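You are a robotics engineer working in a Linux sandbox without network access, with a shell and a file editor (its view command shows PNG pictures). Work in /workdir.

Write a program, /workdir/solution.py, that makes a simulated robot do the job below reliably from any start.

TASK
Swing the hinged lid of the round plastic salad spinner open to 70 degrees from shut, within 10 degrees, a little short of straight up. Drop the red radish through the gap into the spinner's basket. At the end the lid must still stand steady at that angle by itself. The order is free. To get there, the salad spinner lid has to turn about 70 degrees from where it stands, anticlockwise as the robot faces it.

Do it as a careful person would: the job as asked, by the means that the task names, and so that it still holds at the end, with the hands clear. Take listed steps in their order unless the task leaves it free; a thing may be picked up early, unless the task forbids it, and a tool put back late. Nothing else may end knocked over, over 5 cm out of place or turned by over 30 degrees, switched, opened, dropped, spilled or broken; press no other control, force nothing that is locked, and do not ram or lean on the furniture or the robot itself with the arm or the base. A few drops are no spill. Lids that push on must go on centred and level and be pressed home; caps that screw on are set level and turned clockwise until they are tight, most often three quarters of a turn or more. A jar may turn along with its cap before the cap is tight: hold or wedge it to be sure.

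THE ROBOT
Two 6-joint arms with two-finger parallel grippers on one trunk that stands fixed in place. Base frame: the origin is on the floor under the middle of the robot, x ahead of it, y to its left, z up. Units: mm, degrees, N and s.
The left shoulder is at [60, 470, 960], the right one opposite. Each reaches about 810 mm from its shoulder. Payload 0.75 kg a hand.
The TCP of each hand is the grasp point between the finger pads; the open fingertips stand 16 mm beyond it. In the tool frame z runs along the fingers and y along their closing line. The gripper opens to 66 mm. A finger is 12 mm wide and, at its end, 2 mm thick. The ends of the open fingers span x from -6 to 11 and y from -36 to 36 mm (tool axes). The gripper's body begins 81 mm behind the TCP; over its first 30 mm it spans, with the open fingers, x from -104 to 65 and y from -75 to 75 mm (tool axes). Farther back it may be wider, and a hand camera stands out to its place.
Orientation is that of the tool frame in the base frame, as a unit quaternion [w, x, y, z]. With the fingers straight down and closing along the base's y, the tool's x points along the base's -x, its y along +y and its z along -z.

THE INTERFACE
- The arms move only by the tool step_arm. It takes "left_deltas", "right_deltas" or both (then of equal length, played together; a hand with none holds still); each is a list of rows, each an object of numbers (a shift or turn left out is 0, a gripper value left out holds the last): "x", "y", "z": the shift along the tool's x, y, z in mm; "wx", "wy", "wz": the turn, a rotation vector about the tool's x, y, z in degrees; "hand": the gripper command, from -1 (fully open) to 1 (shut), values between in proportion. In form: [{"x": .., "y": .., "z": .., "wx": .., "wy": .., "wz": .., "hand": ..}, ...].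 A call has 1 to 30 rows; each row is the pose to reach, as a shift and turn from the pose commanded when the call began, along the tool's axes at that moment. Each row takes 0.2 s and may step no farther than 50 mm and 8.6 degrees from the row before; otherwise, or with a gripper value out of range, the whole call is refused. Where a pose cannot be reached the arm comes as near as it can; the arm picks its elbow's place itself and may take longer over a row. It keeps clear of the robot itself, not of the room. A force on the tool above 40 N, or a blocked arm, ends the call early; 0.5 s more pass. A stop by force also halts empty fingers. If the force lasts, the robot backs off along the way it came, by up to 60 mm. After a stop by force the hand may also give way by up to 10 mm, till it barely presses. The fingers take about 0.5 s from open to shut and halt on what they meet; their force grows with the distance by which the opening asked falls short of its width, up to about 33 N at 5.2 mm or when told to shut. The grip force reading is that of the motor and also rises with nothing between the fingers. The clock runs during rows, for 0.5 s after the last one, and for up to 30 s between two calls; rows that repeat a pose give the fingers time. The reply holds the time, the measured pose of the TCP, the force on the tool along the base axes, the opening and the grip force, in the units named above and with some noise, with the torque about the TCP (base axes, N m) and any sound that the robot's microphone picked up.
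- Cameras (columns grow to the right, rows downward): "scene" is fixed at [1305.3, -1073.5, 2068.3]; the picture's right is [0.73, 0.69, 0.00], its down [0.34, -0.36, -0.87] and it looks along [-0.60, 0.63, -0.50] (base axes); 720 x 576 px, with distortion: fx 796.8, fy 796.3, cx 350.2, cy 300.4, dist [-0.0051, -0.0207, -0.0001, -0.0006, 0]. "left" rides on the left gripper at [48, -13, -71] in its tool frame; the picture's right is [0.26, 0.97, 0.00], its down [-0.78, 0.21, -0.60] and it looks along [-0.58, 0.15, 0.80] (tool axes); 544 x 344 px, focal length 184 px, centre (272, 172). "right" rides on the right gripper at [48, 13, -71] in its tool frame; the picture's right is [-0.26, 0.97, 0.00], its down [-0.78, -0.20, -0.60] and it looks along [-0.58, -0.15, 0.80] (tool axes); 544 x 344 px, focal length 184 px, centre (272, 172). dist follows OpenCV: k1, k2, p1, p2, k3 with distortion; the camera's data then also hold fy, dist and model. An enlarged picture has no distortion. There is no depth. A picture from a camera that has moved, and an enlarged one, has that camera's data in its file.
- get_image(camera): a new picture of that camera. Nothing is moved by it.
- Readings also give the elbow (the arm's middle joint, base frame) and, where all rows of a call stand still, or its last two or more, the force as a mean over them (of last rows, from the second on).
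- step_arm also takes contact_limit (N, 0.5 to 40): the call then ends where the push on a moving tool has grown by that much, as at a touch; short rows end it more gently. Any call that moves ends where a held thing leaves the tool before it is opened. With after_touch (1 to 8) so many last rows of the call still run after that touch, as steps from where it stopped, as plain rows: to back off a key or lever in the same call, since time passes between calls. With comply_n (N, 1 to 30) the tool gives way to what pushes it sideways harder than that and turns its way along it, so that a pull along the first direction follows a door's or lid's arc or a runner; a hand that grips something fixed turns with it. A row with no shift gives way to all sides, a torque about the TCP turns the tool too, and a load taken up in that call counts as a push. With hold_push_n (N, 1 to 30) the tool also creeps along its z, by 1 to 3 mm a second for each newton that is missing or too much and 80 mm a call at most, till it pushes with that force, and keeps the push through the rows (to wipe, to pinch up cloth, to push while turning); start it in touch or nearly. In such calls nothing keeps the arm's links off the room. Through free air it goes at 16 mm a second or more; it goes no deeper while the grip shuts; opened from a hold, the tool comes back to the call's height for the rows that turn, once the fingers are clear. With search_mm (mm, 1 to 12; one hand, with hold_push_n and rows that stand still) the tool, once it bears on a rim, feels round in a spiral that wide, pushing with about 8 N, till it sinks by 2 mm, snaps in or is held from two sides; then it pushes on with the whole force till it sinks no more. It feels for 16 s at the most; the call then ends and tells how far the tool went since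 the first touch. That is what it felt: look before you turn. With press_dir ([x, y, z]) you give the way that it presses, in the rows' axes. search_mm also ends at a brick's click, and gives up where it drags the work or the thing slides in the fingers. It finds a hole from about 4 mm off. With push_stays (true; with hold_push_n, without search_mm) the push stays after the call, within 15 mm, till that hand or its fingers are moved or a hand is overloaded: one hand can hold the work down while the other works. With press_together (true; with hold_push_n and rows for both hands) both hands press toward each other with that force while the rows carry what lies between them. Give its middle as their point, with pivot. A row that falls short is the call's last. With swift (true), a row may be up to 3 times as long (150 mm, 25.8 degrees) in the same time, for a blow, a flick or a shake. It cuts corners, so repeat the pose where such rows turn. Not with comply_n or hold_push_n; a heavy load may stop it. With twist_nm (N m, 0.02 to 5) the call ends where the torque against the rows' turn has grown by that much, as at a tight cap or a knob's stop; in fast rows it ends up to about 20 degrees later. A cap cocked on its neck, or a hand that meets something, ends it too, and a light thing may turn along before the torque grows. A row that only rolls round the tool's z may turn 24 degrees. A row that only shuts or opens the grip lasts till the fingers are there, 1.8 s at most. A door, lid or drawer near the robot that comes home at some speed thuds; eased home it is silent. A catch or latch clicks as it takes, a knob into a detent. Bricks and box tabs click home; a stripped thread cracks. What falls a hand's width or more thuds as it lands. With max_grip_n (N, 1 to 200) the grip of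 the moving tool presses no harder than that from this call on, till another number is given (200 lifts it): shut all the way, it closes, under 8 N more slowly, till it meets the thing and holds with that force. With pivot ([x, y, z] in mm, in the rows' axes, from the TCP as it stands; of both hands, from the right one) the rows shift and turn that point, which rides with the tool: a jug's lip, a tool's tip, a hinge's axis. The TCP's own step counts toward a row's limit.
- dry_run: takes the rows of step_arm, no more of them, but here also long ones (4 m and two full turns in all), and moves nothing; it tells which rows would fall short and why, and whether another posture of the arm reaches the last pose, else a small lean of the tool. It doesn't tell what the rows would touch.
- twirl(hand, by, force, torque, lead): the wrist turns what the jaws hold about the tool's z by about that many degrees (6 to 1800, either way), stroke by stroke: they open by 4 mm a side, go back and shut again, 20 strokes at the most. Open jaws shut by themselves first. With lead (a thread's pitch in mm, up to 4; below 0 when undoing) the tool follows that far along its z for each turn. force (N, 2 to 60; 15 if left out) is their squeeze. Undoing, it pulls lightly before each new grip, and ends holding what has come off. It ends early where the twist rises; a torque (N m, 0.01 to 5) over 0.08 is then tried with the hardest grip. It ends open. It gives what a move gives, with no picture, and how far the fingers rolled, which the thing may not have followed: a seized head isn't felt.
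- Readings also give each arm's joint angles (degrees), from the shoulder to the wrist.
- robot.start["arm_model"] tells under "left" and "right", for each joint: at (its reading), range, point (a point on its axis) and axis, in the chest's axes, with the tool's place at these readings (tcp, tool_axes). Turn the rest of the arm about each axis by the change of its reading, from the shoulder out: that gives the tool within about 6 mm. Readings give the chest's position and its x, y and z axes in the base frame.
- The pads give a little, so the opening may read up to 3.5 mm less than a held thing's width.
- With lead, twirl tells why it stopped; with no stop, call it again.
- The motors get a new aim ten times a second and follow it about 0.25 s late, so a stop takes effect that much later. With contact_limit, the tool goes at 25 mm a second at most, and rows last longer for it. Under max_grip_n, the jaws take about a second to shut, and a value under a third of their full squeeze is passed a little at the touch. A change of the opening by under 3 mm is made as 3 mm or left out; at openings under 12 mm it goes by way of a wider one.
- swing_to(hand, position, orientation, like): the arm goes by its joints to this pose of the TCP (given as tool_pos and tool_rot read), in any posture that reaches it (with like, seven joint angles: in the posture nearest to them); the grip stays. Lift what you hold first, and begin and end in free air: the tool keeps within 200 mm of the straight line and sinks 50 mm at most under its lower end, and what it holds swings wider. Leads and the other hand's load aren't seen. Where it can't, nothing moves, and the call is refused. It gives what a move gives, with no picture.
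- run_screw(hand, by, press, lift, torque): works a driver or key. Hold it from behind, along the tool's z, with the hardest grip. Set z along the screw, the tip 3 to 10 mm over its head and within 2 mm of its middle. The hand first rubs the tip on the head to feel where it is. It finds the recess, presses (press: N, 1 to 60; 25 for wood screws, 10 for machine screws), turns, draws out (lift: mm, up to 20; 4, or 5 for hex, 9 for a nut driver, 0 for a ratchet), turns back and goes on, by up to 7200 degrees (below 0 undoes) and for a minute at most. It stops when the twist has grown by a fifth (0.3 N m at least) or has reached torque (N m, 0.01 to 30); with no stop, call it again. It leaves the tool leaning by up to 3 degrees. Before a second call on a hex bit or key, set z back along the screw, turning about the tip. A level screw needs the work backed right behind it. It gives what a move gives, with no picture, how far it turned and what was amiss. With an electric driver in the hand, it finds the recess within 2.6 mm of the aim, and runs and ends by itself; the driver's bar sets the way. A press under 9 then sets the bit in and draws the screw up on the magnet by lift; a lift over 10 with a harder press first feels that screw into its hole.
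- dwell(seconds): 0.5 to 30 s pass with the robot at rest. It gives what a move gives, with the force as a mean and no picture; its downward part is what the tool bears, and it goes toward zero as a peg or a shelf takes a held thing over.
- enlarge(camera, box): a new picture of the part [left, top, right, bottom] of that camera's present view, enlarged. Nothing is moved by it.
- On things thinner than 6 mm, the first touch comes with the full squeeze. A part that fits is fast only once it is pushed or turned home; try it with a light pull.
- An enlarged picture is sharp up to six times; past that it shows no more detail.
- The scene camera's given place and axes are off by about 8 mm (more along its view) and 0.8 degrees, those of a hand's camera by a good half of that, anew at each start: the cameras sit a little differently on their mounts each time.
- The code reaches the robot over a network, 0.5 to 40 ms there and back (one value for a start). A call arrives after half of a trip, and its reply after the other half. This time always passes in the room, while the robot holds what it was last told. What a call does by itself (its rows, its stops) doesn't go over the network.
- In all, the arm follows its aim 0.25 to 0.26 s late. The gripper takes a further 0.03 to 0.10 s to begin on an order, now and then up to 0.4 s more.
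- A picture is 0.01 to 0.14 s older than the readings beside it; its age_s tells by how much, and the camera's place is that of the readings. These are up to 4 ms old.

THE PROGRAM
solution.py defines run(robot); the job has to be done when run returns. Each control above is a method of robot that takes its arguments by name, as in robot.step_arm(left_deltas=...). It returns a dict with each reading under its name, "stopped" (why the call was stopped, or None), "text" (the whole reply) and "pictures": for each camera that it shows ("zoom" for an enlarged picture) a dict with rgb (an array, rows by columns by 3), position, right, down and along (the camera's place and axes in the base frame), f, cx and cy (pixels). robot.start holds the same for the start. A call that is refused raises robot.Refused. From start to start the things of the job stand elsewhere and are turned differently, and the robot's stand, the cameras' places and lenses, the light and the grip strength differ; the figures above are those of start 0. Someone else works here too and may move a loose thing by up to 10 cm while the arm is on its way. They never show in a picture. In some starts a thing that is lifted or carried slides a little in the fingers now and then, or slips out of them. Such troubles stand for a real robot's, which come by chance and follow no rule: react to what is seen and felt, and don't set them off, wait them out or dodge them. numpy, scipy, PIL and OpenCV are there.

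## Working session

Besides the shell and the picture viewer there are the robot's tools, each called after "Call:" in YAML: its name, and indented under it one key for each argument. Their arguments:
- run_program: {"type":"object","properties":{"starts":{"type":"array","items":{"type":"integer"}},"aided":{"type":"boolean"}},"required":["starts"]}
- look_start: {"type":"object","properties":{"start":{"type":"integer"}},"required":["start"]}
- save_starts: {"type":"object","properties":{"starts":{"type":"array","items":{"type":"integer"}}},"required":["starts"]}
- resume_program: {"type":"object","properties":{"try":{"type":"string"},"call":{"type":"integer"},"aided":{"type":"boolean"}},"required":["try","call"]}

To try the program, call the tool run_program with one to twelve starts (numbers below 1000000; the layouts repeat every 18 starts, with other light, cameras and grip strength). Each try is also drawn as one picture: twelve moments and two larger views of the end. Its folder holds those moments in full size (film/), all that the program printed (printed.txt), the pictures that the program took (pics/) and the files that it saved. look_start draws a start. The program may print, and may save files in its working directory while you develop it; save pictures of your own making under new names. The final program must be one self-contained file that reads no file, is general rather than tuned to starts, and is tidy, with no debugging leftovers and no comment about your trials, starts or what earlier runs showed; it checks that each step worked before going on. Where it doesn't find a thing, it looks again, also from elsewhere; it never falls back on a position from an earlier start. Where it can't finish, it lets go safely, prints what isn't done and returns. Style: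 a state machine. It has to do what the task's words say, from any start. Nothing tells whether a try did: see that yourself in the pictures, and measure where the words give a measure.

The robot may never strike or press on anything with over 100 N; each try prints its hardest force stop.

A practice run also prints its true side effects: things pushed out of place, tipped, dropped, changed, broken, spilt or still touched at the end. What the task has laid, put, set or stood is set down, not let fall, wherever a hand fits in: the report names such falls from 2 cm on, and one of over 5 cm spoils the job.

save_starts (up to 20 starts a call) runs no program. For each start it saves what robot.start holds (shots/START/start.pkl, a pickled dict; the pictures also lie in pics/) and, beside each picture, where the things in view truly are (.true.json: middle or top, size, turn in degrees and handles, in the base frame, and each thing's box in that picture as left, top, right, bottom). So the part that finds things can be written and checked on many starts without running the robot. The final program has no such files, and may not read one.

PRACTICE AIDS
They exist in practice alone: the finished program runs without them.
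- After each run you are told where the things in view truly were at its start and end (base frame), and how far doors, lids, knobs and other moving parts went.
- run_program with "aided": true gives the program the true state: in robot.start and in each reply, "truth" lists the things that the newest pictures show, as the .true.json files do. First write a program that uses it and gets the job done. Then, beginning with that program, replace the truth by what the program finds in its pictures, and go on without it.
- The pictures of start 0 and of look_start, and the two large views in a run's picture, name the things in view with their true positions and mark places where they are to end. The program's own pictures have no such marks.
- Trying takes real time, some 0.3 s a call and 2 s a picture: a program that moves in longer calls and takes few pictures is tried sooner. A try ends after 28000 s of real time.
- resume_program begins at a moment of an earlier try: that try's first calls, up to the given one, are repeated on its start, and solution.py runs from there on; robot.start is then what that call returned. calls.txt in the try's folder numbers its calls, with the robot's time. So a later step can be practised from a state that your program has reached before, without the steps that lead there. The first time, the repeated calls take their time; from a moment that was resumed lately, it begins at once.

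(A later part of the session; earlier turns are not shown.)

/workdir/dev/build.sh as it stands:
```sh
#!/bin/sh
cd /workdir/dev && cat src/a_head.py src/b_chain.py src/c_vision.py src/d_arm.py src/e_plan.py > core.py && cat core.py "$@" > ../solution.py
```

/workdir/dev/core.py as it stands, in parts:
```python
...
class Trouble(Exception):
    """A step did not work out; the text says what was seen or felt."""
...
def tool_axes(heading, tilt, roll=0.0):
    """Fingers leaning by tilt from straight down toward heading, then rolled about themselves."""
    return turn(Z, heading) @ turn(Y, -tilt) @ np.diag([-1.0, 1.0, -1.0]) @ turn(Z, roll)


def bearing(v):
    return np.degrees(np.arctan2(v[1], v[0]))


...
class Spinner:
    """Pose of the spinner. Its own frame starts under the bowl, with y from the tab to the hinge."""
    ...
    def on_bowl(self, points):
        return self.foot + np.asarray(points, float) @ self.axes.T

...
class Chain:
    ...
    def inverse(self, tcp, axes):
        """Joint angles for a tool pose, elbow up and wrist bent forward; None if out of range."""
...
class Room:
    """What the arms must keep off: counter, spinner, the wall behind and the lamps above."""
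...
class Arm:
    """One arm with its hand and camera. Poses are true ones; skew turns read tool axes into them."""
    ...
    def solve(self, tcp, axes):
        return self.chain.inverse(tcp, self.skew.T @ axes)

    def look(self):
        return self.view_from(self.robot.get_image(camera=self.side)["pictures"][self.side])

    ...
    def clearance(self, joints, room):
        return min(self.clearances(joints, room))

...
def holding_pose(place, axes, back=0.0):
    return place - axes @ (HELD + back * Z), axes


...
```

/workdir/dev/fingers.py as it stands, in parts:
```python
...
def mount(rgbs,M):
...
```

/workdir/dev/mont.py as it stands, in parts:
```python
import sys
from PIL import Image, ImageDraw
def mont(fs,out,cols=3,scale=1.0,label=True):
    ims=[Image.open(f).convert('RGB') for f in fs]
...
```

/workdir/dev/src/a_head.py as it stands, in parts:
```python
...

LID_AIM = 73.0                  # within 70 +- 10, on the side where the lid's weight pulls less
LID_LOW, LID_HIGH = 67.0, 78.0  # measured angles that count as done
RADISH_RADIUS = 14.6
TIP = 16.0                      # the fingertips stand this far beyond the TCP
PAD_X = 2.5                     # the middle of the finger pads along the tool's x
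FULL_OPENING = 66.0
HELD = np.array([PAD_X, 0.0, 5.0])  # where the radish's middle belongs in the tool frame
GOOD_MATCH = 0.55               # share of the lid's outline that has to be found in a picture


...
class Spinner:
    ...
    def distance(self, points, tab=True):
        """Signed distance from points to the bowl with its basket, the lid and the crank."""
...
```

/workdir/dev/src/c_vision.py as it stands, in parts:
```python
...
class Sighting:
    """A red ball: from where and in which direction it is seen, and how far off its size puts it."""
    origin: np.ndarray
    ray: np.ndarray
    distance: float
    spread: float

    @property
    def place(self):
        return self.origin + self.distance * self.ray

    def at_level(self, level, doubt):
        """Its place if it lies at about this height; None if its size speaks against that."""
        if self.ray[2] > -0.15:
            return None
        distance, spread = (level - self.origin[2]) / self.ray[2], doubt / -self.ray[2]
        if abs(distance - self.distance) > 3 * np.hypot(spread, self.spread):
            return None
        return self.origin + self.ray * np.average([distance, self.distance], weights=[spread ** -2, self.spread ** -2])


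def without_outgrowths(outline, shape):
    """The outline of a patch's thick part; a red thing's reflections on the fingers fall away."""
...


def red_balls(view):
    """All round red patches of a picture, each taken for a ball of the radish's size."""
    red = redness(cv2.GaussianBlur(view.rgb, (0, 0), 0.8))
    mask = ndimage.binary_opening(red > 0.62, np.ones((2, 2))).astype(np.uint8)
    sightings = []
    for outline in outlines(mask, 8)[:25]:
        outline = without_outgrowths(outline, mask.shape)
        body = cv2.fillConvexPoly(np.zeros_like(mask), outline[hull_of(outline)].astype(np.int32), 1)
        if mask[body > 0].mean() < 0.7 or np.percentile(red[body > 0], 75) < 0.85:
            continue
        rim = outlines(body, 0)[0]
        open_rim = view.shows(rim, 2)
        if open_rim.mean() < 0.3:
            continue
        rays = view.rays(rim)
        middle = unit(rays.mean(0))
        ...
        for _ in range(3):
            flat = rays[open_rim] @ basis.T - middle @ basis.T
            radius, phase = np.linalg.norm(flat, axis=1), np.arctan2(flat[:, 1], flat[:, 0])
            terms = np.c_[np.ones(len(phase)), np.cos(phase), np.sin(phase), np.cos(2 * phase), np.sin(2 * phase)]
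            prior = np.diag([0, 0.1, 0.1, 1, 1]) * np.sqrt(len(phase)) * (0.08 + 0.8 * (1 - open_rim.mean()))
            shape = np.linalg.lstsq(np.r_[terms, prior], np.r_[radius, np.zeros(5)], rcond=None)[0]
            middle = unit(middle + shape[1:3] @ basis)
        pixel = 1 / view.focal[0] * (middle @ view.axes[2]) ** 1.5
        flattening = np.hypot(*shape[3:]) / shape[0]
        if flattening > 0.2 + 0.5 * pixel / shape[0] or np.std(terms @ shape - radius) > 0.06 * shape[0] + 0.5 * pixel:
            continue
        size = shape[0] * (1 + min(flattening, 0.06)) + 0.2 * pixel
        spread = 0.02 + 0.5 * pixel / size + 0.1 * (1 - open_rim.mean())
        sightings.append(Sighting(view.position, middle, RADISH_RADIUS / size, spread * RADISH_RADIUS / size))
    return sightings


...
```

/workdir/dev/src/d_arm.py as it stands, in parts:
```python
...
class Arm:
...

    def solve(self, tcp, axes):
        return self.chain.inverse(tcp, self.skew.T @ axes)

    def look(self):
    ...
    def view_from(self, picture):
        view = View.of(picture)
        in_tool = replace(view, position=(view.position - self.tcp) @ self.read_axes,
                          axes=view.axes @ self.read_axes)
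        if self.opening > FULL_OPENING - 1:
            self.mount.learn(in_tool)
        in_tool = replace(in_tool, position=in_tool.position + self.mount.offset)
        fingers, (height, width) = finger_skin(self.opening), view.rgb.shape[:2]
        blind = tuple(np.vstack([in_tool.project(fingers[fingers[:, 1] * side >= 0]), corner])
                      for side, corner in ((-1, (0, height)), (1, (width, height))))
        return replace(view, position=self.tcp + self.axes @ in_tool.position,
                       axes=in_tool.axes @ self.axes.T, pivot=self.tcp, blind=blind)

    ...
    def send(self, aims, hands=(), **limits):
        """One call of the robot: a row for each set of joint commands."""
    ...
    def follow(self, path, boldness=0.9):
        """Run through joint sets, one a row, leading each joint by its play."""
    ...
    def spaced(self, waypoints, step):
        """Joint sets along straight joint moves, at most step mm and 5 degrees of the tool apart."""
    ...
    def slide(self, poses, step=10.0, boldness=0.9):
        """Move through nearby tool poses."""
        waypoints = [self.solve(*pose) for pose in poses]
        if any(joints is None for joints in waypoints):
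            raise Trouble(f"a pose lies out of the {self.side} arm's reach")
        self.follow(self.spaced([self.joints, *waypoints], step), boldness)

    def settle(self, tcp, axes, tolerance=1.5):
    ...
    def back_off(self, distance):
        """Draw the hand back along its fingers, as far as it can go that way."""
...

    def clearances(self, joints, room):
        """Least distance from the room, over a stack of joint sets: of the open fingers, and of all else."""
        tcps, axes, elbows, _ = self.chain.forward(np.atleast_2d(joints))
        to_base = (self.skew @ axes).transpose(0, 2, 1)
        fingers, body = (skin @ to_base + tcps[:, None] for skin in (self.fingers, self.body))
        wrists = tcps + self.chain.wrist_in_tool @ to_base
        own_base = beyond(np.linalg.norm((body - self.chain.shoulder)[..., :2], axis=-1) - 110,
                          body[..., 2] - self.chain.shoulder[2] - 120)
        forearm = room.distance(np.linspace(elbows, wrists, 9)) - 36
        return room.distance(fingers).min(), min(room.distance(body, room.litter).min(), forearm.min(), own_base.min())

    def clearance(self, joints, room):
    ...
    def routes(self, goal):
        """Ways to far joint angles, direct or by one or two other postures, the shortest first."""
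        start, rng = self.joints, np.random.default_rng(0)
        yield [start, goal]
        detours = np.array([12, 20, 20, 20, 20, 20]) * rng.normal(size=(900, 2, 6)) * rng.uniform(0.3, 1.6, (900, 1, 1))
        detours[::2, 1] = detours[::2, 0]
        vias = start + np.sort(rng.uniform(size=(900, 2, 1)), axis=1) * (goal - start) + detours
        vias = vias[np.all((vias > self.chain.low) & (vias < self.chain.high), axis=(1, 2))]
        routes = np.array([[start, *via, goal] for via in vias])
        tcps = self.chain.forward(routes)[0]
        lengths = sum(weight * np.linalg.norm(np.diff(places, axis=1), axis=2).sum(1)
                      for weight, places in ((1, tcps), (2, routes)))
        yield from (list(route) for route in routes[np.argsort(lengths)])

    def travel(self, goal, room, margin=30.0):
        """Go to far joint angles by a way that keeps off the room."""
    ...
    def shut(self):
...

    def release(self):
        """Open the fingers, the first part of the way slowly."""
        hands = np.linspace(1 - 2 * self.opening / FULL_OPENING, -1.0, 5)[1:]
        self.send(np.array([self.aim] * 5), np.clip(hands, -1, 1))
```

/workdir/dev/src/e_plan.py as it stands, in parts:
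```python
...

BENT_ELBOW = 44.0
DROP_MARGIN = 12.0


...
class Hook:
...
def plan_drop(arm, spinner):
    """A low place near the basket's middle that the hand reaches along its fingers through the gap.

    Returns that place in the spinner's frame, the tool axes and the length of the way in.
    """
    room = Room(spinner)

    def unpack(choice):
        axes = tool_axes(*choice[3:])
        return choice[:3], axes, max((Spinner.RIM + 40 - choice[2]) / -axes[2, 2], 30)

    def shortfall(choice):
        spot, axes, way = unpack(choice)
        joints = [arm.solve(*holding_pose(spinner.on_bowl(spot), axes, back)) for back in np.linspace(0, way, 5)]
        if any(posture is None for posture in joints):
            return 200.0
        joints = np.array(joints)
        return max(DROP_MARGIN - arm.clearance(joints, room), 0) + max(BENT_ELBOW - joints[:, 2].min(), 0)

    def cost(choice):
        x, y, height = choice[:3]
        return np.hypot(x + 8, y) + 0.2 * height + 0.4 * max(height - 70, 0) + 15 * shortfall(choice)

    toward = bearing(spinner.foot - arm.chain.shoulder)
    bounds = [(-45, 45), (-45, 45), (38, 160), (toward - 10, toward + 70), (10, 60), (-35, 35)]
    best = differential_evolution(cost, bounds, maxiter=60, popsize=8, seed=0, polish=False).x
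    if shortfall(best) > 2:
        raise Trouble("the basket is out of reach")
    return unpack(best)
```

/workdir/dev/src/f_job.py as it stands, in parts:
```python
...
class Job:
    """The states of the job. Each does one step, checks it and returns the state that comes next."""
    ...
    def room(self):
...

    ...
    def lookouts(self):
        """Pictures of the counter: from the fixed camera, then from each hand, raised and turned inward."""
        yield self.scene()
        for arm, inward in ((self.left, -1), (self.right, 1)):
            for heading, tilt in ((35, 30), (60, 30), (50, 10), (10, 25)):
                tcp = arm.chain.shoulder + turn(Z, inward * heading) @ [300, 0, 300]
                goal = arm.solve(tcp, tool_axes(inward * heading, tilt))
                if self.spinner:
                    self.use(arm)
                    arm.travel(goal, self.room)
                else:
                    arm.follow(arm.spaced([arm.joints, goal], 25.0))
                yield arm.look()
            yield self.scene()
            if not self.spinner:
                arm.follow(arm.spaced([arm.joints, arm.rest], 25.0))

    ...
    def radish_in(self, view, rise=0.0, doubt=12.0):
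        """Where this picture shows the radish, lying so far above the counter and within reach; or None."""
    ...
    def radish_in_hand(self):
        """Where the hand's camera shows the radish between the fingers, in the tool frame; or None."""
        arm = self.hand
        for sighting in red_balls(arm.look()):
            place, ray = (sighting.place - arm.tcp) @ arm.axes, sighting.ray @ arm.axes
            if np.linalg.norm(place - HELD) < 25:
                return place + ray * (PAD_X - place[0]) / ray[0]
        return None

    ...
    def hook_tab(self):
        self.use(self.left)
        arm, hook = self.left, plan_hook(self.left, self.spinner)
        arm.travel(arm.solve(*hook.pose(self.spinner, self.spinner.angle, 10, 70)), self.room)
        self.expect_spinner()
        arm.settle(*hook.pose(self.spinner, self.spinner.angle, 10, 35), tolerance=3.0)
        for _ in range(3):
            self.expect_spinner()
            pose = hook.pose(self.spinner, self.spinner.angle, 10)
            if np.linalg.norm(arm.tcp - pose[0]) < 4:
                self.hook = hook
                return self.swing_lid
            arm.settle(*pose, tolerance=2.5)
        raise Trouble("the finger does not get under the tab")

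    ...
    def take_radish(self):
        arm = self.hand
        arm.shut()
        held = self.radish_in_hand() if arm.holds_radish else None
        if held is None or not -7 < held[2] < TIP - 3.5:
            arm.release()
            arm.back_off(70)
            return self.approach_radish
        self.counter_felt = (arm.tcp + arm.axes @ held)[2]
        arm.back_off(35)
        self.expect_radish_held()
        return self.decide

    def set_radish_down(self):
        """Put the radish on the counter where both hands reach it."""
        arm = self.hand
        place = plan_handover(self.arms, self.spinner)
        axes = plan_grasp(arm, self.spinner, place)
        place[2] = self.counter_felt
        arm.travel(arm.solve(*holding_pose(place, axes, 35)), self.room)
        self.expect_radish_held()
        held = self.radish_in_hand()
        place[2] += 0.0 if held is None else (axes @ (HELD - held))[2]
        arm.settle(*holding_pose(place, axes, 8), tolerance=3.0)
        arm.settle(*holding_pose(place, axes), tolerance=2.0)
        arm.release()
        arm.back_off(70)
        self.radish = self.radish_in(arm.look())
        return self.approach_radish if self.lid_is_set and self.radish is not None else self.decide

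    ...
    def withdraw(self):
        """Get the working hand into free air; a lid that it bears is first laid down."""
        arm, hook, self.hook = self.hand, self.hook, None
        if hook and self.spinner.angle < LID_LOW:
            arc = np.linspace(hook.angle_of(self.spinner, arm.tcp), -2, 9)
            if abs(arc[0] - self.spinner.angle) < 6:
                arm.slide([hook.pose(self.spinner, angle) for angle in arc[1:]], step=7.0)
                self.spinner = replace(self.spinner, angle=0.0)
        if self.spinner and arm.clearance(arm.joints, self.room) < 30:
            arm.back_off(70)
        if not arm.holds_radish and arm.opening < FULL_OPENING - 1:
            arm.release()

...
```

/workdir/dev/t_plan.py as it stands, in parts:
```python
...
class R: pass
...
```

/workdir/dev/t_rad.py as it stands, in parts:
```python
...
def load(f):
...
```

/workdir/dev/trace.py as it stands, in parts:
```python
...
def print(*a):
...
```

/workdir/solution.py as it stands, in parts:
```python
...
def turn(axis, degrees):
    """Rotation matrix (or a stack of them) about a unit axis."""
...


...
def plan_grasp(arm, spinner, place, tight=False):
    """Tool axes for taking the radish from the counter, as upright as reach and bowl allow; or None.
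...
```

View /tmp/b.png

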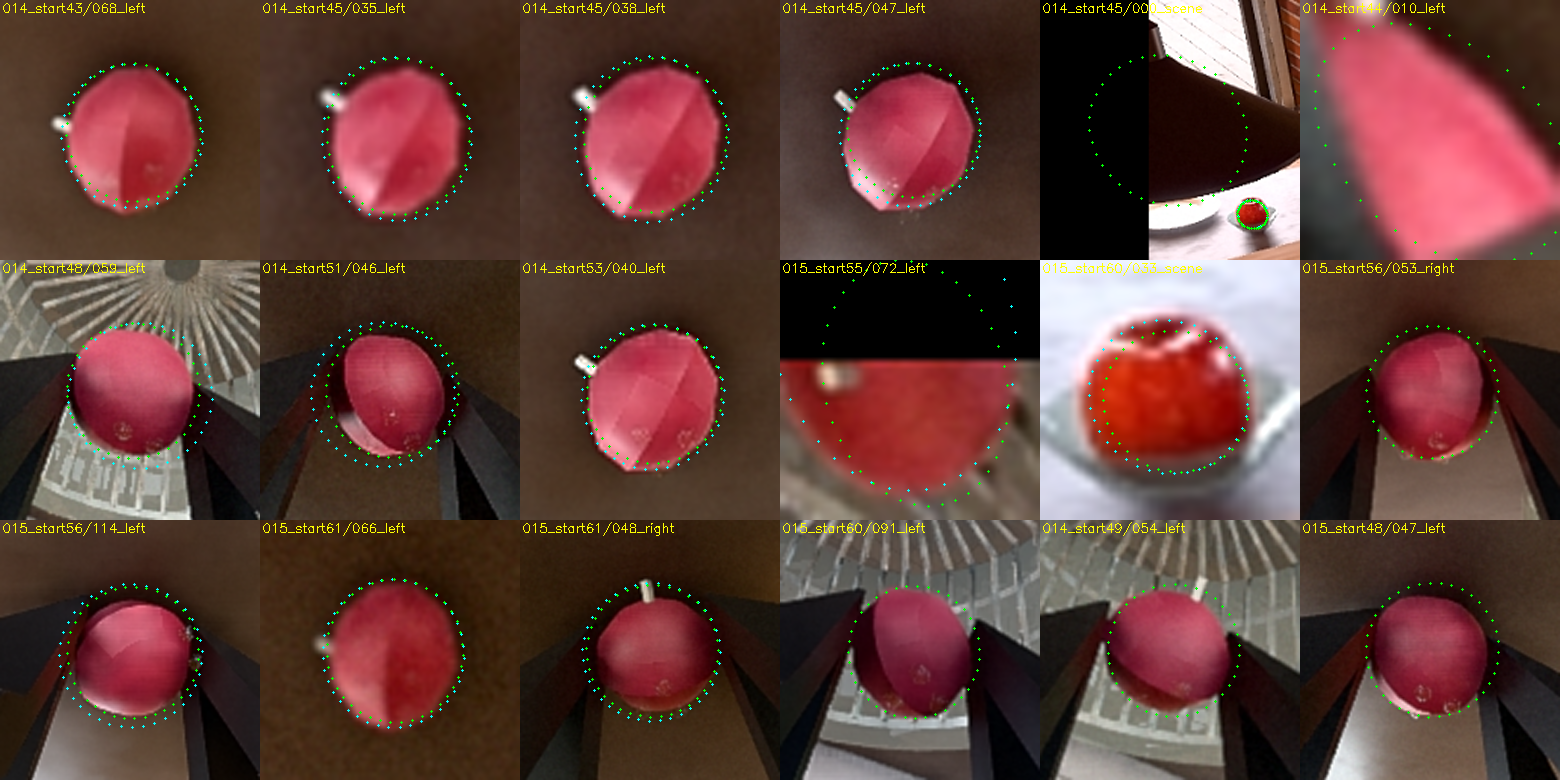

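```bash
cd /workdir/dev; python3 - <<'EOF'
p='src/c_vision.py'; s=open(p).read()
s=s.replace('''def red_balls(view):
''','''def red_balls(view, between_fingers=False):
''')
s=s.replace('''        outline = without_outgrowths(outline, mask.shape)
''','''        if between_fingers:
            outline = without_outgrowths(outline, mask.shape)
''')
open(p,'w').write(s)
p='src/f_job.py'; s=open(p).read()
s=s.replace("for sighting in red_balls(arm.look()):","for sighting in red_balls(arm.look(), between_fingers=True):")
open(p,'w').write(s)
EOF
./build.sh src/f_job.py trace.py; ls /workdir/shots/0 /workdir/shots/0/pics; cat /workdir/shots/0/pics/*scene.true.json | head -c 2500; echo; ls /workdir/runs/015_start55; cat t_drop3.py
```

```text
/workdir/shots/0:
pics
start.pkl

/workdir/shots/0/pics:
000_left.json
000_left.png
000_left.true.json
000_right.json
000_right.png
000_right.true.json
000_scene.json
000_scene.png
000_scene.true.json
{"time_s": 0.0, "things": [{"name": "salad spinner lid", "centre": [530.0, 200.0, 1039.0], "handles": [[530.0, 70.0, 1038.0]], "moves": "turns", "axis": [-1.0, 0.0, 0.0], "pivot": [530.0, 327.0, 1036.0], "now": -0.0, "shut_open": [0.0, 100.0], "box": [437, 349, 545, 413]}, {"name": "radish", "centre": [343.0, -13.0, 924.0], "size": [26.0, 30.0, 29.0], "yaw": 8.0, "tilt": 0, "foot_top_z": [910.0, 939.0], "box": [357, 422, 370, 434]}, {"name": "walnut", "centre": [265.0, 450.0, 925.0], "size": [37.0, 30.0, 30.0], "yaw": -90.0, "tilt": 0, "foot_top_z": [910.0, 940.0], "box": [453, 329, 465, 341]}, {"name": "salad spinner crank", "centre": [579.0, 200.0, 1082.0], "handles": [[590.0, 200.0, 1091.0]], "moves": "turns", "axis": [0.0, 0.0, -1.0], "pivot": [530.0, 200.0, 1046.0], "now": 0.0, "shut_open": [0.0, 360.0], "box": [490, 362, 522, 382]}, {"name":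 "salad spinner", "centre": [530.0, 211.0, 970.0], "size": [230.0, 247.0, 120.0], "yaw": 0.0, "tilt": 0, "foot_top_z": [910.0, 1030.0], "box": [439, 385, 542, 454]}, {"name": "spinner basket", "centre": [530.0, 200.0, 953.0], "moves": "turns", "axis": [0.0, 0.0, -1.0], "pivot": [530.0, 200.0, 960.0], "now": 0.0, "shut_open": [0.0, 360.0], "box": [446, 395, 532, 447]}]}
calls.txt
film
film.png
pics
printed.txt
solution.py
trace.txt
from t_plan import *
r=R(); r.start=pickle.load(open('/workdir/shots/0/start.pkl','rb')); L=Arm(r,'left')
for c in ((530,100),(580,150),(530,150),(580,200),(530,200)):
  for ang in (70,76):
    sp=Spinner(np.array([*c,910.])+[5,5,0],0,ang); t0=time.time()
    d=plan_drop(L,sp); qs=np.array([L.solve(*holding_pose(sp.on_bowl(d[0]),d[1],b)) for b in np.linspace(0,d[2],5)])
    print(c,ang,d[0],desc(d[1]),round(d[2]),'toward',round(bearing(sp.foot-L.chain.shoulder)),round(L.clearance(qs,Room(sp))),qs[0],round(time.time()-t0,1))
```

View /workdir/start0/pics/000_scene.png

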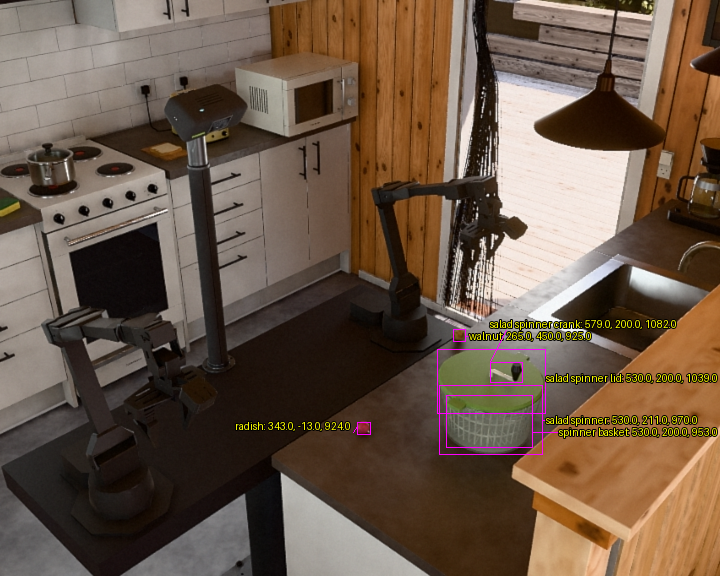

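View /workdir/runs/015_start55/film.png

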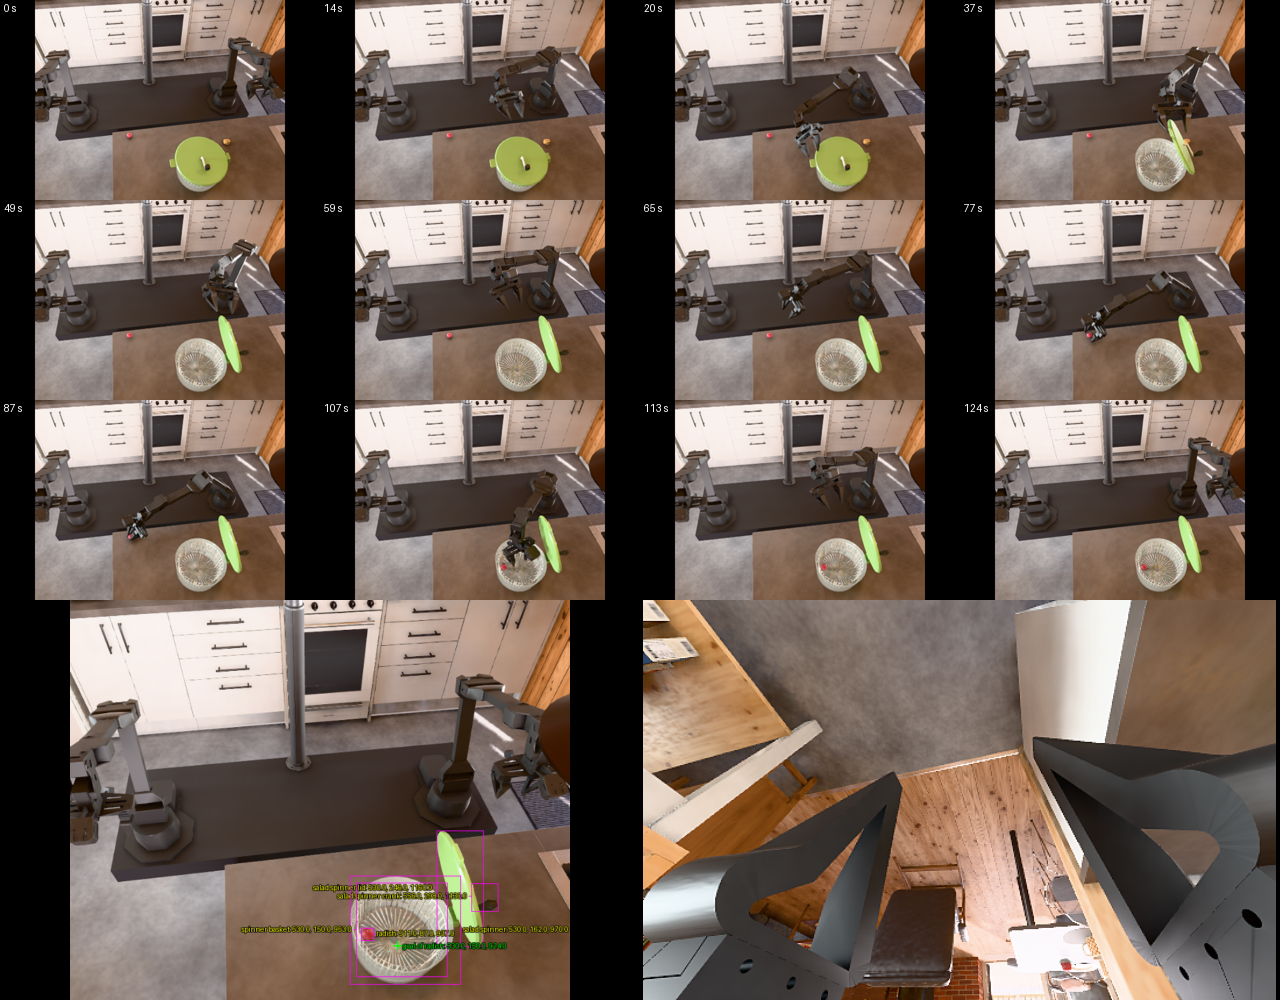

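```bash
cd /workdir/dev; head -20 t_plan.py; cat > t_drop4.py <<'EOF'
from t_plan import *
from multiprocessing import Pool
r=R(); r.start=pickle.load(open('/workdir/shots/0/start.pkl','rb')); L=Arm(r,'left')
def low(args):
    c,x,elbow,margin=args
    sp=Spinner(np.array([*c,910.])+[2,-3,6],0,73); room=Room(sp)
    def unpack(ch):
        axes=tool_axes(*ch[2:]); return np.array([x,ch[0],ch[1]]),axes,max((Spinner.RIM+40-ch[1])/-axes[2,2],30)
    def short(ch):
        spot,axes,way=unpack(ch)
        j=[L.solve(*holding_pose(sp.on_bowl(spot),axes,b)) for b in np.linspace(0,way,4)]
        if any(q is None for q in j): return 200.
        j=np.array(j); return max(margin-L.clearance(j,room),0)+max(elbow-j[:,2].min(),0)
    tw=bearing(sp.foot-L.chain.shoulder)
    b=differential_evolution(lambda ch: ch[1]+0.6*abs(ch[0])+15*short(ch),[(-30,30),(33,160),(tw-10,tw+70),(10,60),(-35,35)],maxiter=50,popsize=8,seed=0,polish=False).x
    return f'{b[1]:.0f}(y{b[0]:.0f},t{b[3]:.0f})'
cs=((530,100),(580,150),(530,150),(580,200),(530,200))
xs=(-8,0,10,20,30)
for elbow,margin in ((44,12),(38,9)):
    res=Pool(2).map(low,[(c,x,elbow,margin) for c in cs for x in xs])
    print(elbow,margin,xs)
    for i,c in enumerate(cs): print(c,res[5*i:5*i+5])
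EOF
timeout 570 python3 t_drop4.py
```

```text
from core import *
import pickle,json,time
np.set_printoptions(suppress=True,precision=0,linewidth=180)
class R: pass
def desc(axes):
    z=axes[:,2]; t=np.degrees(np.arccos(-z[2])); h=bearing(z) if t>1 else 0
    r=to_rotvec(tool_axes(h,t).T@axes)[2]; return f'h{h:.0f} t{t:.0f} r{r:.0f}'
if __name__=='__main__':
  seen=set()
  for s in range(18):
    r=R(); r.start=pickle.load(open(f'/workdir/shots/{s}/start.pkl','rb'))
    t=json.load(open(f'/workdir/shots/{s}/pics/000_scene.true.json')); t=t if isinstance(t,list) else t['things']
    rad=[np.array(x['centre']) for x in t if x['name']=='radish'][0]; c=[np.array(x['centre']) for x in t if x['name']=='salad spinner lid'][0]
    L,Rr=Arm(r,'left'),Arm(r,'right'); sp=Spinner(np.r_[c[:2],910.]); op=replace(sp,angle=72)
    t0=time.time(); g=[plan_grasp(a,op,rad) for a in (L,Rr)]
    print(s,c[:2],rad[:2],[None if x is None else desc(x) for x in g],round(time.time()-t0,1))
    if tuple(c) not in seen:
        seen.add(tuple(c))
        t0=time.time(); h=plan_hook(L,sp); print('   hook',desc(h.axes),h.tcp+h.axes@[2.5,33,16],round(h.gap),round(time.time()-t0,1))
        t0=time.time(); p=plan_handover((L,Rr),op); print('   relay',p,[desc(plan_grasp(a,op,p)) for a in (L,Rr)],round(time.time()-t0,1))
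44 12 (-8, 0, 10, 20, 30)
(530, 100) ['105(y-1,t32)', '106(y-1,t34)', '92(y0,t34)', '83(y-0,t35)', '73(y0,t36)']
(580, 150) ['105(y-0,t32)', '105(y1,t34)', '91(y0,t33)', '78(y-2,t33)', '72(y1,t35)']
(530, 150) ['90(y0,t23)', '87(y2,t25)', '72(y5,t26)', '62(y-0,t28)', '46(y8,t30)']
(580, 200) ['94(y1,t26)', '92(y1,t27)', '79(y-0,t26)', '55(y0,t26)', '39(y1,t27)']
(530, 200) ['79(y-0,t17)', '66(y0,t18)', '52(y1,t20)', '40(y5,t22)', '38(y5,t26)']
38 9 (-8, 0, 10, 20, 30)
(530, 100) ['95(y-1,t28)', '93(y1,t30)', '80(y0,t30)', '64(y-0,t31)', '47(y1,t31)']
(580, 150) ['96(y0,t29)', '94(y-0,t30)', '79(y-0,t30)', '58(y-2,t29)', '39(y1,t29)']
(530, 150) ['81(y0,t20)', '68(y-0,t21)', '58(y-0,t24)', '41(y2,t25)', '37(y0,t27)']
(580, 200) ['83(y-1,t21)', '72(y2,t23)', '54(y4,t23)', '35(y0,t23)', '35(y0,t26)']
(530, 200) ['54(y20,t18)', '45(y0,t16)', '35(y0,t17)', '35(y-0,t21)', '35(y-0,t27)']
```

```bash
cd /workdir/runs; python3 - <<'EOF'
import glob,re,numpy as np
num=lambda s:np.array([float(x) for x in re.findall(r'-?\d+\.?\d*',s)])
for f in sorted(glob.glob('*/trace.txt'))+sorted(glob.glob('*/printed.txt')):
    L=open(f).read().splitlines()
    foot=None
    for i,l in enumerate(L):
        if l.strip().startswith('lid ['): foot=num(l.split(']')[0])
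        if l.strip().startswith('drop ['):
            rest=L[i:]
            hub=[x for x in rest if x.strip().startswith('hub')]
            rad=[x for x in rest if x.strip().startswith('rad [')]
            if rad: print(f[:12],num(l.split(']')[0]),hub[0].strip() if hub else '',np.round(num(rad[0].split(']')[0])-foot))
EOF
```

```text
014_start38/ [38.3 10.1 42.2]  [63. 25. 20.]
014_start39/ [16.1  5.  38.5]  [24. 10. 21.]
014_start42/ [34.3  1.8 42.1]  [52. -4. 26.]
014_start43/ [12.9  5.8 38.9]  [25.  0. 25.]
014_start44/ [15.   5.9 39.9]  [50. 16. 21.]
014_start45/ [32.2  9.4 43.6]  [39. -2. 25.]
014_start48/ [10.1  4.1 39.1]  [20. -2. 17.]
014_start48/ [ 8.   1.6 38.7]  [20. 10. 18.]
014_start48/ [ 8.7  1.2 38.5]  [21.  9. 19.]
014_start48/ [ 7.1  1.1 39.5]  [22.  9. 20.]
014_start48/ [ 7.2 -0.9 38.8]  [21. 15. 18.]
014_start48/ [ 2.6  0.  38.5]  [22. 13. 26.]
014_start48/ [ 8.9 -1.8 40. ]  [18. 18. 20.]
014_start48/ [ 4.8  0.4 39. ]  [21. 17. 26.]
014_start49/ [25.   1.1 40.7]  [19.  0. 26.]
014_start50/ [31.4 14.8 47.2]  [24. 21. 28.]
014_start51/ [29.   3.9 39.9]  [ 57. -10.  24.]
014_start52/ [ -2.2  -5.7 107.6]  [-105.  -61.    5.]
014_start53/ [36.2 13.1 41.1]  [47.  7. 23.]
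015_start48/ [-7.1  0.3 70.6] hub [-5. 10. 14.] [ 7.  9. 22.]
015_start52/ [-7.500e+00 -1.000e-01  1.007e+02] hub [-2. -2. 14.] [-29.  45.  20.]
015_start54/ [-8.2  0.  74.7] hub [ -2. -10.  14.] [ 5. 47. 26.]
015_start55/ [-9.2  1.8 90.4] hub [-3. -5. 14.] [-23. -67.  26.]
015_start56/ [-7.9 -0.3 86.1] hub [-8.  7. 14.] [ 0.  6. 22.]
015_start58/ [-8.   0.1 91.7] hub [-5. -9. 14.] [ -1. -31.  24.]
015_start59/ [-8.1 -0.3 99.8] hub [ 5.  4. 14.] [73.  7. 18.]
015_start60/ [-8.7  0.  89.3] hub [ -2. -17.  14.] [ 59. -38.  26.]
015_start61/ [-4.8  1.8 66.6] hub [-3.  2. 14.] [ 38. -38.  27.]
015_start64/ [-8.8  0.1 98.4] hub [ 3. -3. 14.] [-19.  -7.  29.]
```

```bash
cd /workdir/dev; python3 - <<'EOF'
p='src/e_plan.py'; s=open(p).read()
s=s.replace("DROP_MARGIN = 12.0","DROP_MARGIN = 10.0")
s=s.replace("max(DROP_MARGIN - arm.clearance(joints, room), 0) + max(BENT_ELBOW - joints[:, 2].min(), 0)","max(DROP_MARGIN - arm.clearance(joints, room), 0) + max(BENT_ELBOW - 4 - joints[:, 2].min(), 0)")
s=s.replace("return np.hypot(x + 8, y) + 0.2 * height + 0.4 * max(height - 70, 0) + 15 * shortfall(choice)","return height + 1.3 * np.hypot(x + 10, y) + 20 * shortfall(choice)")
open(p,'w').write(s)
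EOF
./build.sh src/f_job.py trace.py; python3 t_drop3.py
```

```text
(530, 100) 70 [-11.  -1. 102.] h8 t30 r17 68 toward -38 10 [ 46.  37.  47. -24.  78.  39.] 5.7
(530, 100) 76 [-10.   0.  90.] h1 t25 r-18 78 toward -38 10 [ 44.  37.  48. -17.  77.  63.] 5.4
(580, 150) 70 [-10.  -0. 100.] h11 t30 r-6 70 toward -31 10 [ 39.  39.  45. -23.  77.  57.] 5.3
(580, 150) 76 [-10.  -0.  92.] h-2 t25 r2 76 toward -31 10 [ 36.  38.  46. -14.  75.  33.] 6.2
(530, 150) 70 [-10.   0.  87.] h16 t22 r-1 80 toward -34 10 [ 41.  34.  54. -19.  80.  59.] 6.0
(530, 150) 76 [-6.  2. 72.] h11 t19 r-15 94 toward -34 10 [ 39.  35.  55. -14.  79.  66.] 5.3
(580, 200) 70 [-10.  -0.  92.] h17 t25 r-2 76 toward -27 10 [ 34.  35.  51. -20.  78.  54.] 4.9
(580, 200) 76 [-10.   0.  83.] h8 t20 r-7 83 toward -27 10 [ 31.  36.  51. -13.  78.  48.] 6.1
(530, 200) 70 [12.  7. 40.] h29 t21 r1 130 toward -29 10 [ 35.  34.  62. -20.  75.  67.] 6.0
(530, 200) 76 [-1.  0. 38.] h18 t13 r-1 126 toward -29 10 [ 33.  34.  62. -10.  76.  54.] 5.4
```

```bash
cd /workdir/dev; sed -i 's/return height + 1.3 \* np.hypot(x + 10, y)/return height + 0.8 * np.hypot(x + 10, y)/' src/e_plan.py; ./build.sh src/f_job.py trace.py; python3 t_drop3.py
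```

```text
(530, 100) 70 [-11.   0. 100.] h11 t30 r2 70 toward -38 10 [ 47.  38.  47. -26.  79.  57.] 6.4
(530, 100) 76 [36. -3. 45.] h4 t32 r-11 137 toward -38 10 [ 43.  44.  46. -24.  68.  62.] 5.6
(580, 150) 70 [37. -0. 50.] h7 t32 r-8 132 toward -31 10 [ 36.  47.  40. -23.  69.  54.] 4.9
(580, 150) 76 [28. -3. 39.] h-1 t27 r-10 137 toward -31 10 [ 34.  47.  42. -16.  69.  46.] 4.5
(530, 150) 70 [-10.  -4.  87.] h14 t22 r7 79 toward -34 10 [ 41.  34.  53. -18.  80.  49.] 5.5
(530, 150) 76 [18. -4. 41.] h7 t23 r-17 130 toward -34 10 [ 38.  38.  56. -17.  70.  65.] 6.0
(580, 200) 70 [25.  9. 39.] h16 t27 r-2 136 toward -27 10 [ 31.  41.  52. -21.  70.  53.] 5.1
(580, 200) 76 [13.  2. 38.] h3 t20 r2 131 toward -27 11 [ 30.  40.  51. -12.  71.  33.] 4.6
(530, 200) 70 [10. 10. 38.] h32 t20 r11 131 toward -29 10 [ 34.  35.  61. -19.  76.  59.] 5.5
(530, 200) 76 [-1.  2. 38.] h20 t13 r4 126 toward -29 10 [ 33.  34.  62. -11.  77.  50.] 6.2
```

```bash
cd /workdir/dev; python3 - <<'EOF'
p='src/e_plan.py'; s=open(p).read()
old=s[s.index("    bounds = [(-45, 45), (-45, 45), (38, 160)"):]
new='''    for heights in ((38, 70), (70, 160)):
        bounds = [(-45, 45), (-45, 45), heights, (toward - 10, toward + 70), (10, 60), (-35, 35)]
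        best = differential_evolution(cost, bounds, maxiter=60, popsize=8, seed=0, polish=False).x
        if shortfall(best) < 2:
            return unpack(best)
    raise Trouble("the basket is out of reach")
'''
s=s.replace(old,new)
open(p,'w').write(s)
EOF
./build.sh src/f_job.py trace.py; sed -i 's/for ang in (70,76)/for ang in (70,73)/' t_drop3.py; python3 t_drop3.py
```

```text
(530, 100) 70 [33. 11. 55.] h13 t34 r-1 128 toward -38 10 [ 44.  44.  47. -30.  72.  63.] 5.5
(530, 100) 73 [34.  3. 46.] h9 t32 r-13 136 toward -38 10 [ 43.  44.  46. -26.  71.  69.] 6.5
(580, 150) 70 [33.  2. 46.] h8 t32 r-6 135 toward -31 10 [ 36.  47.  41. -23.  70.  54.] 6.2
(580, 150) 73 [31. -0. 42.] h4 t29 r-9 137 toward -31 10 [ 35.  47.  42. -19.  69.  51.] 5.2
(530, 150) 70 [28. 12. 39.] h23 t29 r-5 139 toward -34 10 [ 39.  40.  55. -26.  73.  72.] 5.4
(530, 150) 73 [23. 10. 38.] h20 t26 r1 137 toward -34 10 [ 39.  39.  56. -23.  73.  62.] 5.9
(580, 200) 70 [23.  7. 38.] h16 t25 r-1 136 toward -27 10 [ 31.  42.  50. -19.  71.  51.] 5.0
(580, 200) 73 [17.  3. 38.] h9 t22 r-2 133 toward -27 10 [ 30.  41.  51. -15.  71.  43.] 5.0
(530, 200) 70 [ 8.  7. 38.] h31 t20 r5 130 toward -29 10 [ 34.  34.  62. -18.  76.  64.] 6.2
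(530, 200) 73 [ 3.  5. 40.] h27 t16 r4 126 toward -29 10 [ 34.  34.  61. -15.  77.  59.] 6.4
```

```bash
cd /workdir/runs/015_start60; sed -n '/take_radish r/,/reach_radish l/p' trace.txt | cut -c1-180; sed -n 36,56p calls.txt; ls pics | grep right.png | tr '\n' ' '; python3 /workdir/dev/mont.py /tmp/m60.png 3 0.9 $(ls pics/*right.png | tail -3)
```

```text
[76s F13] -> take_radish r open 66.0
    held [2.5 0.8 5.5]
[81s F7] -> decide r open 27.0
    held [2.5 1.7 1.1]
    rad [362.7  25.4 928.1] (array([-6.6, -0.9, 77.1]), array([-3. , -0.3,  1.9]), 155) [153]
[94s F23] -> approach_radish r open 36.6
    rad [366.6  17.8 934.9] (array([-30.4,  -3.9, 160.8]), array([-1.3, -0.3, -4.8]), 249) [235]
[104s F23] -> reach_radish l open 66.0
36 74.1 s step_arm
37 75.0 s step_arm
38 75.9 s step_arm
39 75.9 s get_image
40 79.3 s step_arm
41 79.3 s get_image
42 80.8 s step_arm
43 83.4 s step_arm
44 83.4 s get_image
45 84.9 s step_arm
46 85.8 s step_arm
47 86.7 s step_arm
48 87.6 s step_arm
49 88.5 s step_arm
50 89.4 s step_arm
51 91.2 s step_arm
52 93.5 s step_arm
53 93.5 s get_image
54 99.7 s step_arm
55 104.2 s step_arm
56 104.2 s get_image
000_right.png 037_right.png 039_right.png 041_right.png 044_right.png 048_right.png 051_right.png 054_right.png 065_right.png 
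```

View /tmp/m60.png

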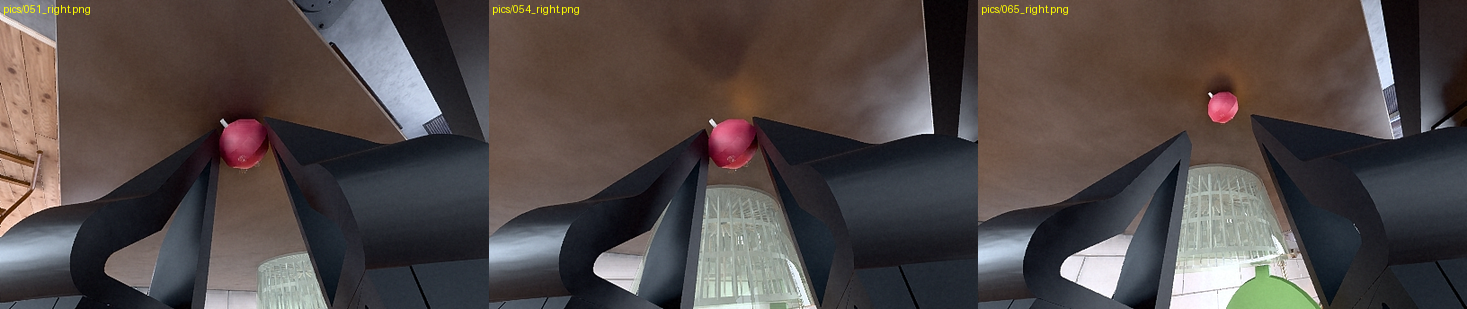

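```bash
cd /workdir/dev; python3 - <<'EOF'
def sub(p, pairs):
    s=open(p).read()
    for a,b in pairs:
        assert s.count(a)==1,(p,a,s.count(a))
        s=s.replace(a,b)
    open(p,'w').write(s)

sub('src/a_head.py',[('''LID_AIM = 73.0                  # within 70 +- 10, on the side where the lid's weight pulls less
LID_LOW, LID_HIGH = 67.0, 78.0  # measured angles that count as done
RADISH_RADIUS = 14.6
TIP = 16.0                      # the fingertips stand this far beyond the TCP
PAD_X = 2.5                     # the middle of the finger pads along the tool's x
FULL_OPENING = 66.0
HELD = np.array([PAD_X, 0.0, 5.0])  # where the radish's middle belongs in the tool frame
GOOD_MATCH = 0.55               # share of the lid's outline that has to be found in a picture
''','''LID_AIM = 73.0                      # within 70 +- 10, on the side where the lid's weight pulls less
LID_LOW, LID_HIGH = 67.0, 78.0      # measured angles that count as done
GOOD_MATCH = 0.55                   # share of the lid's outline that has to be found in a picture
RADISH_RADIUS = 14.6
FULL_OPENING = 66.0
TIP = 16.0                          # the fingertips stand this far beyond the TCP
PAD_X = 2.5                         # the middle of the finger pads along the tool's x
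HELD = np.array([PAD_X, 0.0, 5.0])  # where the radish's middle belongs in the tool frame
''')])

sub('src/d_arm.py',[
('''    def solve(self, tcp, axes):
        return self.chain.inverse(tcp, self.skew.T @ axes)
''','''    @property
    def is_open(self):
        return self.opening > FULL_OPENING - 1

    def solve(self, tcp, axes):
        return self.chain.inverse(tcp, self.skew.T @ axes)

    def posture(self, tcp, axes):
        joints = self.solve(tcp, axes)
        if joints is None:
            raise Trouble(f"a pose lies out of the {self.side} arm's reach")
        return joints
'''),
('''        if self.opening > FULL_OPENING - 1:
            self.mount.learn''','''        if self.is_open:
            self.mount.learn'''),
('''        waypoints = [self.solve(*pose) for pose in poses]
        if any(joints is None for joints in waypoints):
            raise Trouble(f"a pose lies out of the {self.side} arm's reach")
        self.follow(self.spaced([self.joints, *waypoints], step), boldness)
''','''        waypoints = [self.joints, *(self.posture(*pose) for pose in poses)]
        self.follow(self.spaced(waypoints, step), boldness)
'''),
('''        """Open the fingers, the first part of the way slowly."""
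        hands = np.linspace(1 - 2 * self.opening / FULL_OPENING, -1.0, 5)[1:]
        self.send(np.array([self.aim] * 5), np.clip(hands, -1, 1))
''','''        """Open the fingers slowly, unless they are open already."""
        if not self.is_open:
            hands = np.linspace(1 - 2 * self.opening / FULL_OPENING, -1.0, 5)[1:]
            self.send(np.array([self.aim] * 5), np.clip(hands, -1, 1))

    def let_go(self, distance):
        """Open the fingers and draw them back; what kept them from opening fully is then out of the way."""
        self.release()
        self.back_off(distance)
        self.release()
'''),
('''        detours = np.array([12, 20, 20, 20, 20, 20]) * rng.normal(size=(900, 2, 6)) * rng.uniform(0.3, 1.6, (900, 1, 1))
''','''        detours = rng.normal(size=(900, 2, 6)) * rng.uniform(0.3, 1.6, (900, 1, 1)) * [12, 20, 20, 20, 20, 20]
'''),
('''        return room.distance(fingers).min(), min(room.distance(body, room.litter).min(), forearm.min(), own_base.min())
''','''        others = min(room.distance(body, room.litter).min(), forearm.min(), own_base.min())
        return room.distance(fingers).min(), others
'''),
])

sub('src/c_vision.py',[
('''        return self.origin + self.ray * np.average([distance, self.distance], weights=[spread ** -2, self.spread ** -2])
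''','''        weights = [spread ** -2, self.spread ** -2]
        return self.origin + self.ray * np.average([distance, self.distance], weights=weights)
'''),
('''        flattening = np.hypot(*shape[3:]) / shape[0]
        if flattening > 0.2 + 0.5 * pixel / shape[0] or np.std(terms @ shape - radius) > 0.06 * shape[0] + 0.5 * pixel:
''','''        flattening, roughness = np.hypot(*shape[3:]) / shape[0], np.std(terms @ shape - radius)
        if flattening > 0.2 + 0.5 * pixel / shape[0] or roughness > 0.06 * shape[0] + 0.5 * pixel:
'''),
])

sub('src/e_plan.py',[
('''        return max(DROP_MARGIN - arm.clearance(joints, room), 0) + max(BENT_ELBOW - 4 - joints[:, 2].min(), 0)
''','''        too_close = DROP_MARGIN - arm.clearance(joints, room)
        too_straight = BENT_ELBOW - 4 - joints[:, 2].min()
        return max(too_close, 0) + max(too_straight, 0)
'''),
('''BENT_ELBOW = 44.0
DROP_MARGIN = 12.0
'''.replace('12.0','10.0'),'''BENT_ELBOW = 44.0   # the elbow's angle down to which the arm works with ease
DROP_MARGIN = 10.0  # room to keep round the hand inside the basket
'''),
])

s=open('src/f_job.py').read()
s=s.replace("arm.travel(arm.solve(","arm.travel(arm.posture(").replace("goal = arm.solve(tcp,","goal = arm.posture(tcp,")
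open('src/f_job.py','w').write(s)
sub('src/f_job.py',[
('''        arm = self.hand
        arm.shut()
''','''        arm = self.hand
        self.counter_felt = self.radish[2]
        arm.shut()
'''),
('''            arm.release()
            arm.back_off(70)
            return self.approach_radish
''','''            arm.let_go(70)
            return self.approach_radish
'''),
('''        place[2] = self.counter_felt
''','''        place[2] = self.counter_felt + 2
'''),
('''        arm.release()
        arm.back_off(70)
        self.radish = self.radish_in(arm.look())
''','''        arm.let_go(70)
        self.radish = self.radish_in(arm.look())
'''),
('''        arm.release()
        arm.slide([holding_pose(place, axes, back) for back in (way / 2, way)])
''','''        arm.let_go(way)
'''),
('''        if not arm.holds_radish and arm.opening < FULL_OPENING - 1:
''','''        if not arm.holds_radish:
'''),
])
EOF
./build.sh src/f_job.py trace.py; awk 'length>116{print FILENAME": "FNR": "length}' src/*; python3 - <<'EOF'
import json,numpy as np
for s in range(18):
    t=json.load(open(f'/workdir/shots/{s}/pics/000_scene.true.json'))['things']
    print(s,[(x['name'][:14],[int(v) for v in x['centre'][:2]]) for x in t if 'spinner' not in x['name'] or x['name'].endswith('lid')])
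EOF
```

```text
0 [('salad spinner ', [530, 200]), ('radish', [343, -13]), ('walnut', [265, 450])]
1 [('salad spinner ', [530, 150]), ('radish', [289, -164]), ('walnut', [400, 348])]
2 [('salad spinner ', [530, 150]), ('radish', [517, -34]), ('walnut', [587, 400])]
3 [('salad spinner ', [530, 200]), ('radish', [431, -87]), ('walnut', [485, 450])]
4 [('salad spinner ', [580, 200]), ('radish', [459, -8]), ('walnut', [481, 450])]
5 [('salad spinner ', [580, 150]), ('radish', [346, -64]), ('walnut', [450, 472])]
6 [('salad spinner ', [530, 150]), ('radish', [309, -171]), ('walnut', [314, 400])]
7 [('salad spinner ', [530, 200]), ('radish', [409, -158]), ('walnut', [332, 450])]
8 [('salad spinner ', [530, 200]), ('radish', [414, 47]), ('walnut', [488, 450])]
9 [('salad spinner ', [530, 150]), ('radish', [363, -33]), ('walnut', [400, 451])]
10 [('salad spinner ', [530, 100]), ('radish', [414, -149]), ('walnut', [519, 350])]
11 [('salad spinner ', [530, 150]), ('radish', [347, -225]), ('walnut', [400, 362])]
12 [('salad spinner ', [530, 200]), ('radish', [456, -22]), ('walnut', [339, 450])]
13 [('salad spinner ', [530, 150]), ('radish', [370, 41]), ('walnut', [266, 400])]
14 [('salad spinner ', [530, 150]), ('radish', [394, -85]), ('walnut', [400, 367])]
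15 [('salad spinner ', [580, 200]), ('radish', [359, 116]), ('walnut', [368, 450])]
16 [('salad spinner ', [530, 100]), ('radish', [461, -188]), ('walnut', [332, 350])]
17 [('salad spinner ', [530, 150]), ('radish', [340, 62]), ('walnut', [400, 478])]
```

```bash
cd /workdir/dev; cat > slip.py <<'EOF'


# ---- practice only: lose the radish once beside the bowl
_carry = Job.carry_to_gap
def carry_to_gap(job):
    if getattr(job, '_lost', False):
        return _carry(job)
    job._lost = True
    arm = job.left
    k = int(np.asarray(job.robot.start['pictures']['scene']['rgb']).astype(np.int64).sum())
    around = (165, 185, 205, 225, 245)[k % 5]
    height = (60, 150)[k // 5 % 2]
    place = job.spinner.foot + turn(Z, around) @ [142, 0, height]
    axes = plan_grasp(arm, job.spinner, place, True)
    if axes is None:
        axes = tool_axes(bearing(place - arm.chain.shoulder), 40); place[2] = job.spinner.foot[2] + 150
    print('LOSE', around, height, place)
    arm.travel(arm.posture(*holding_pose(place, axes, 60)), job.room)
    arm.slide([holding_pose(place, axes)])
    arm.release()
    raise Trouble('the radish has left the fingers (practice)')
Job.carry_to_gap = carry_to_gap
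EOF
./build.sh src/f_job.py trace.py slip.py; python3 -c "import ast;ast.parse(open('/workdir/solution.py').read())"
```

```text
(no output)
```

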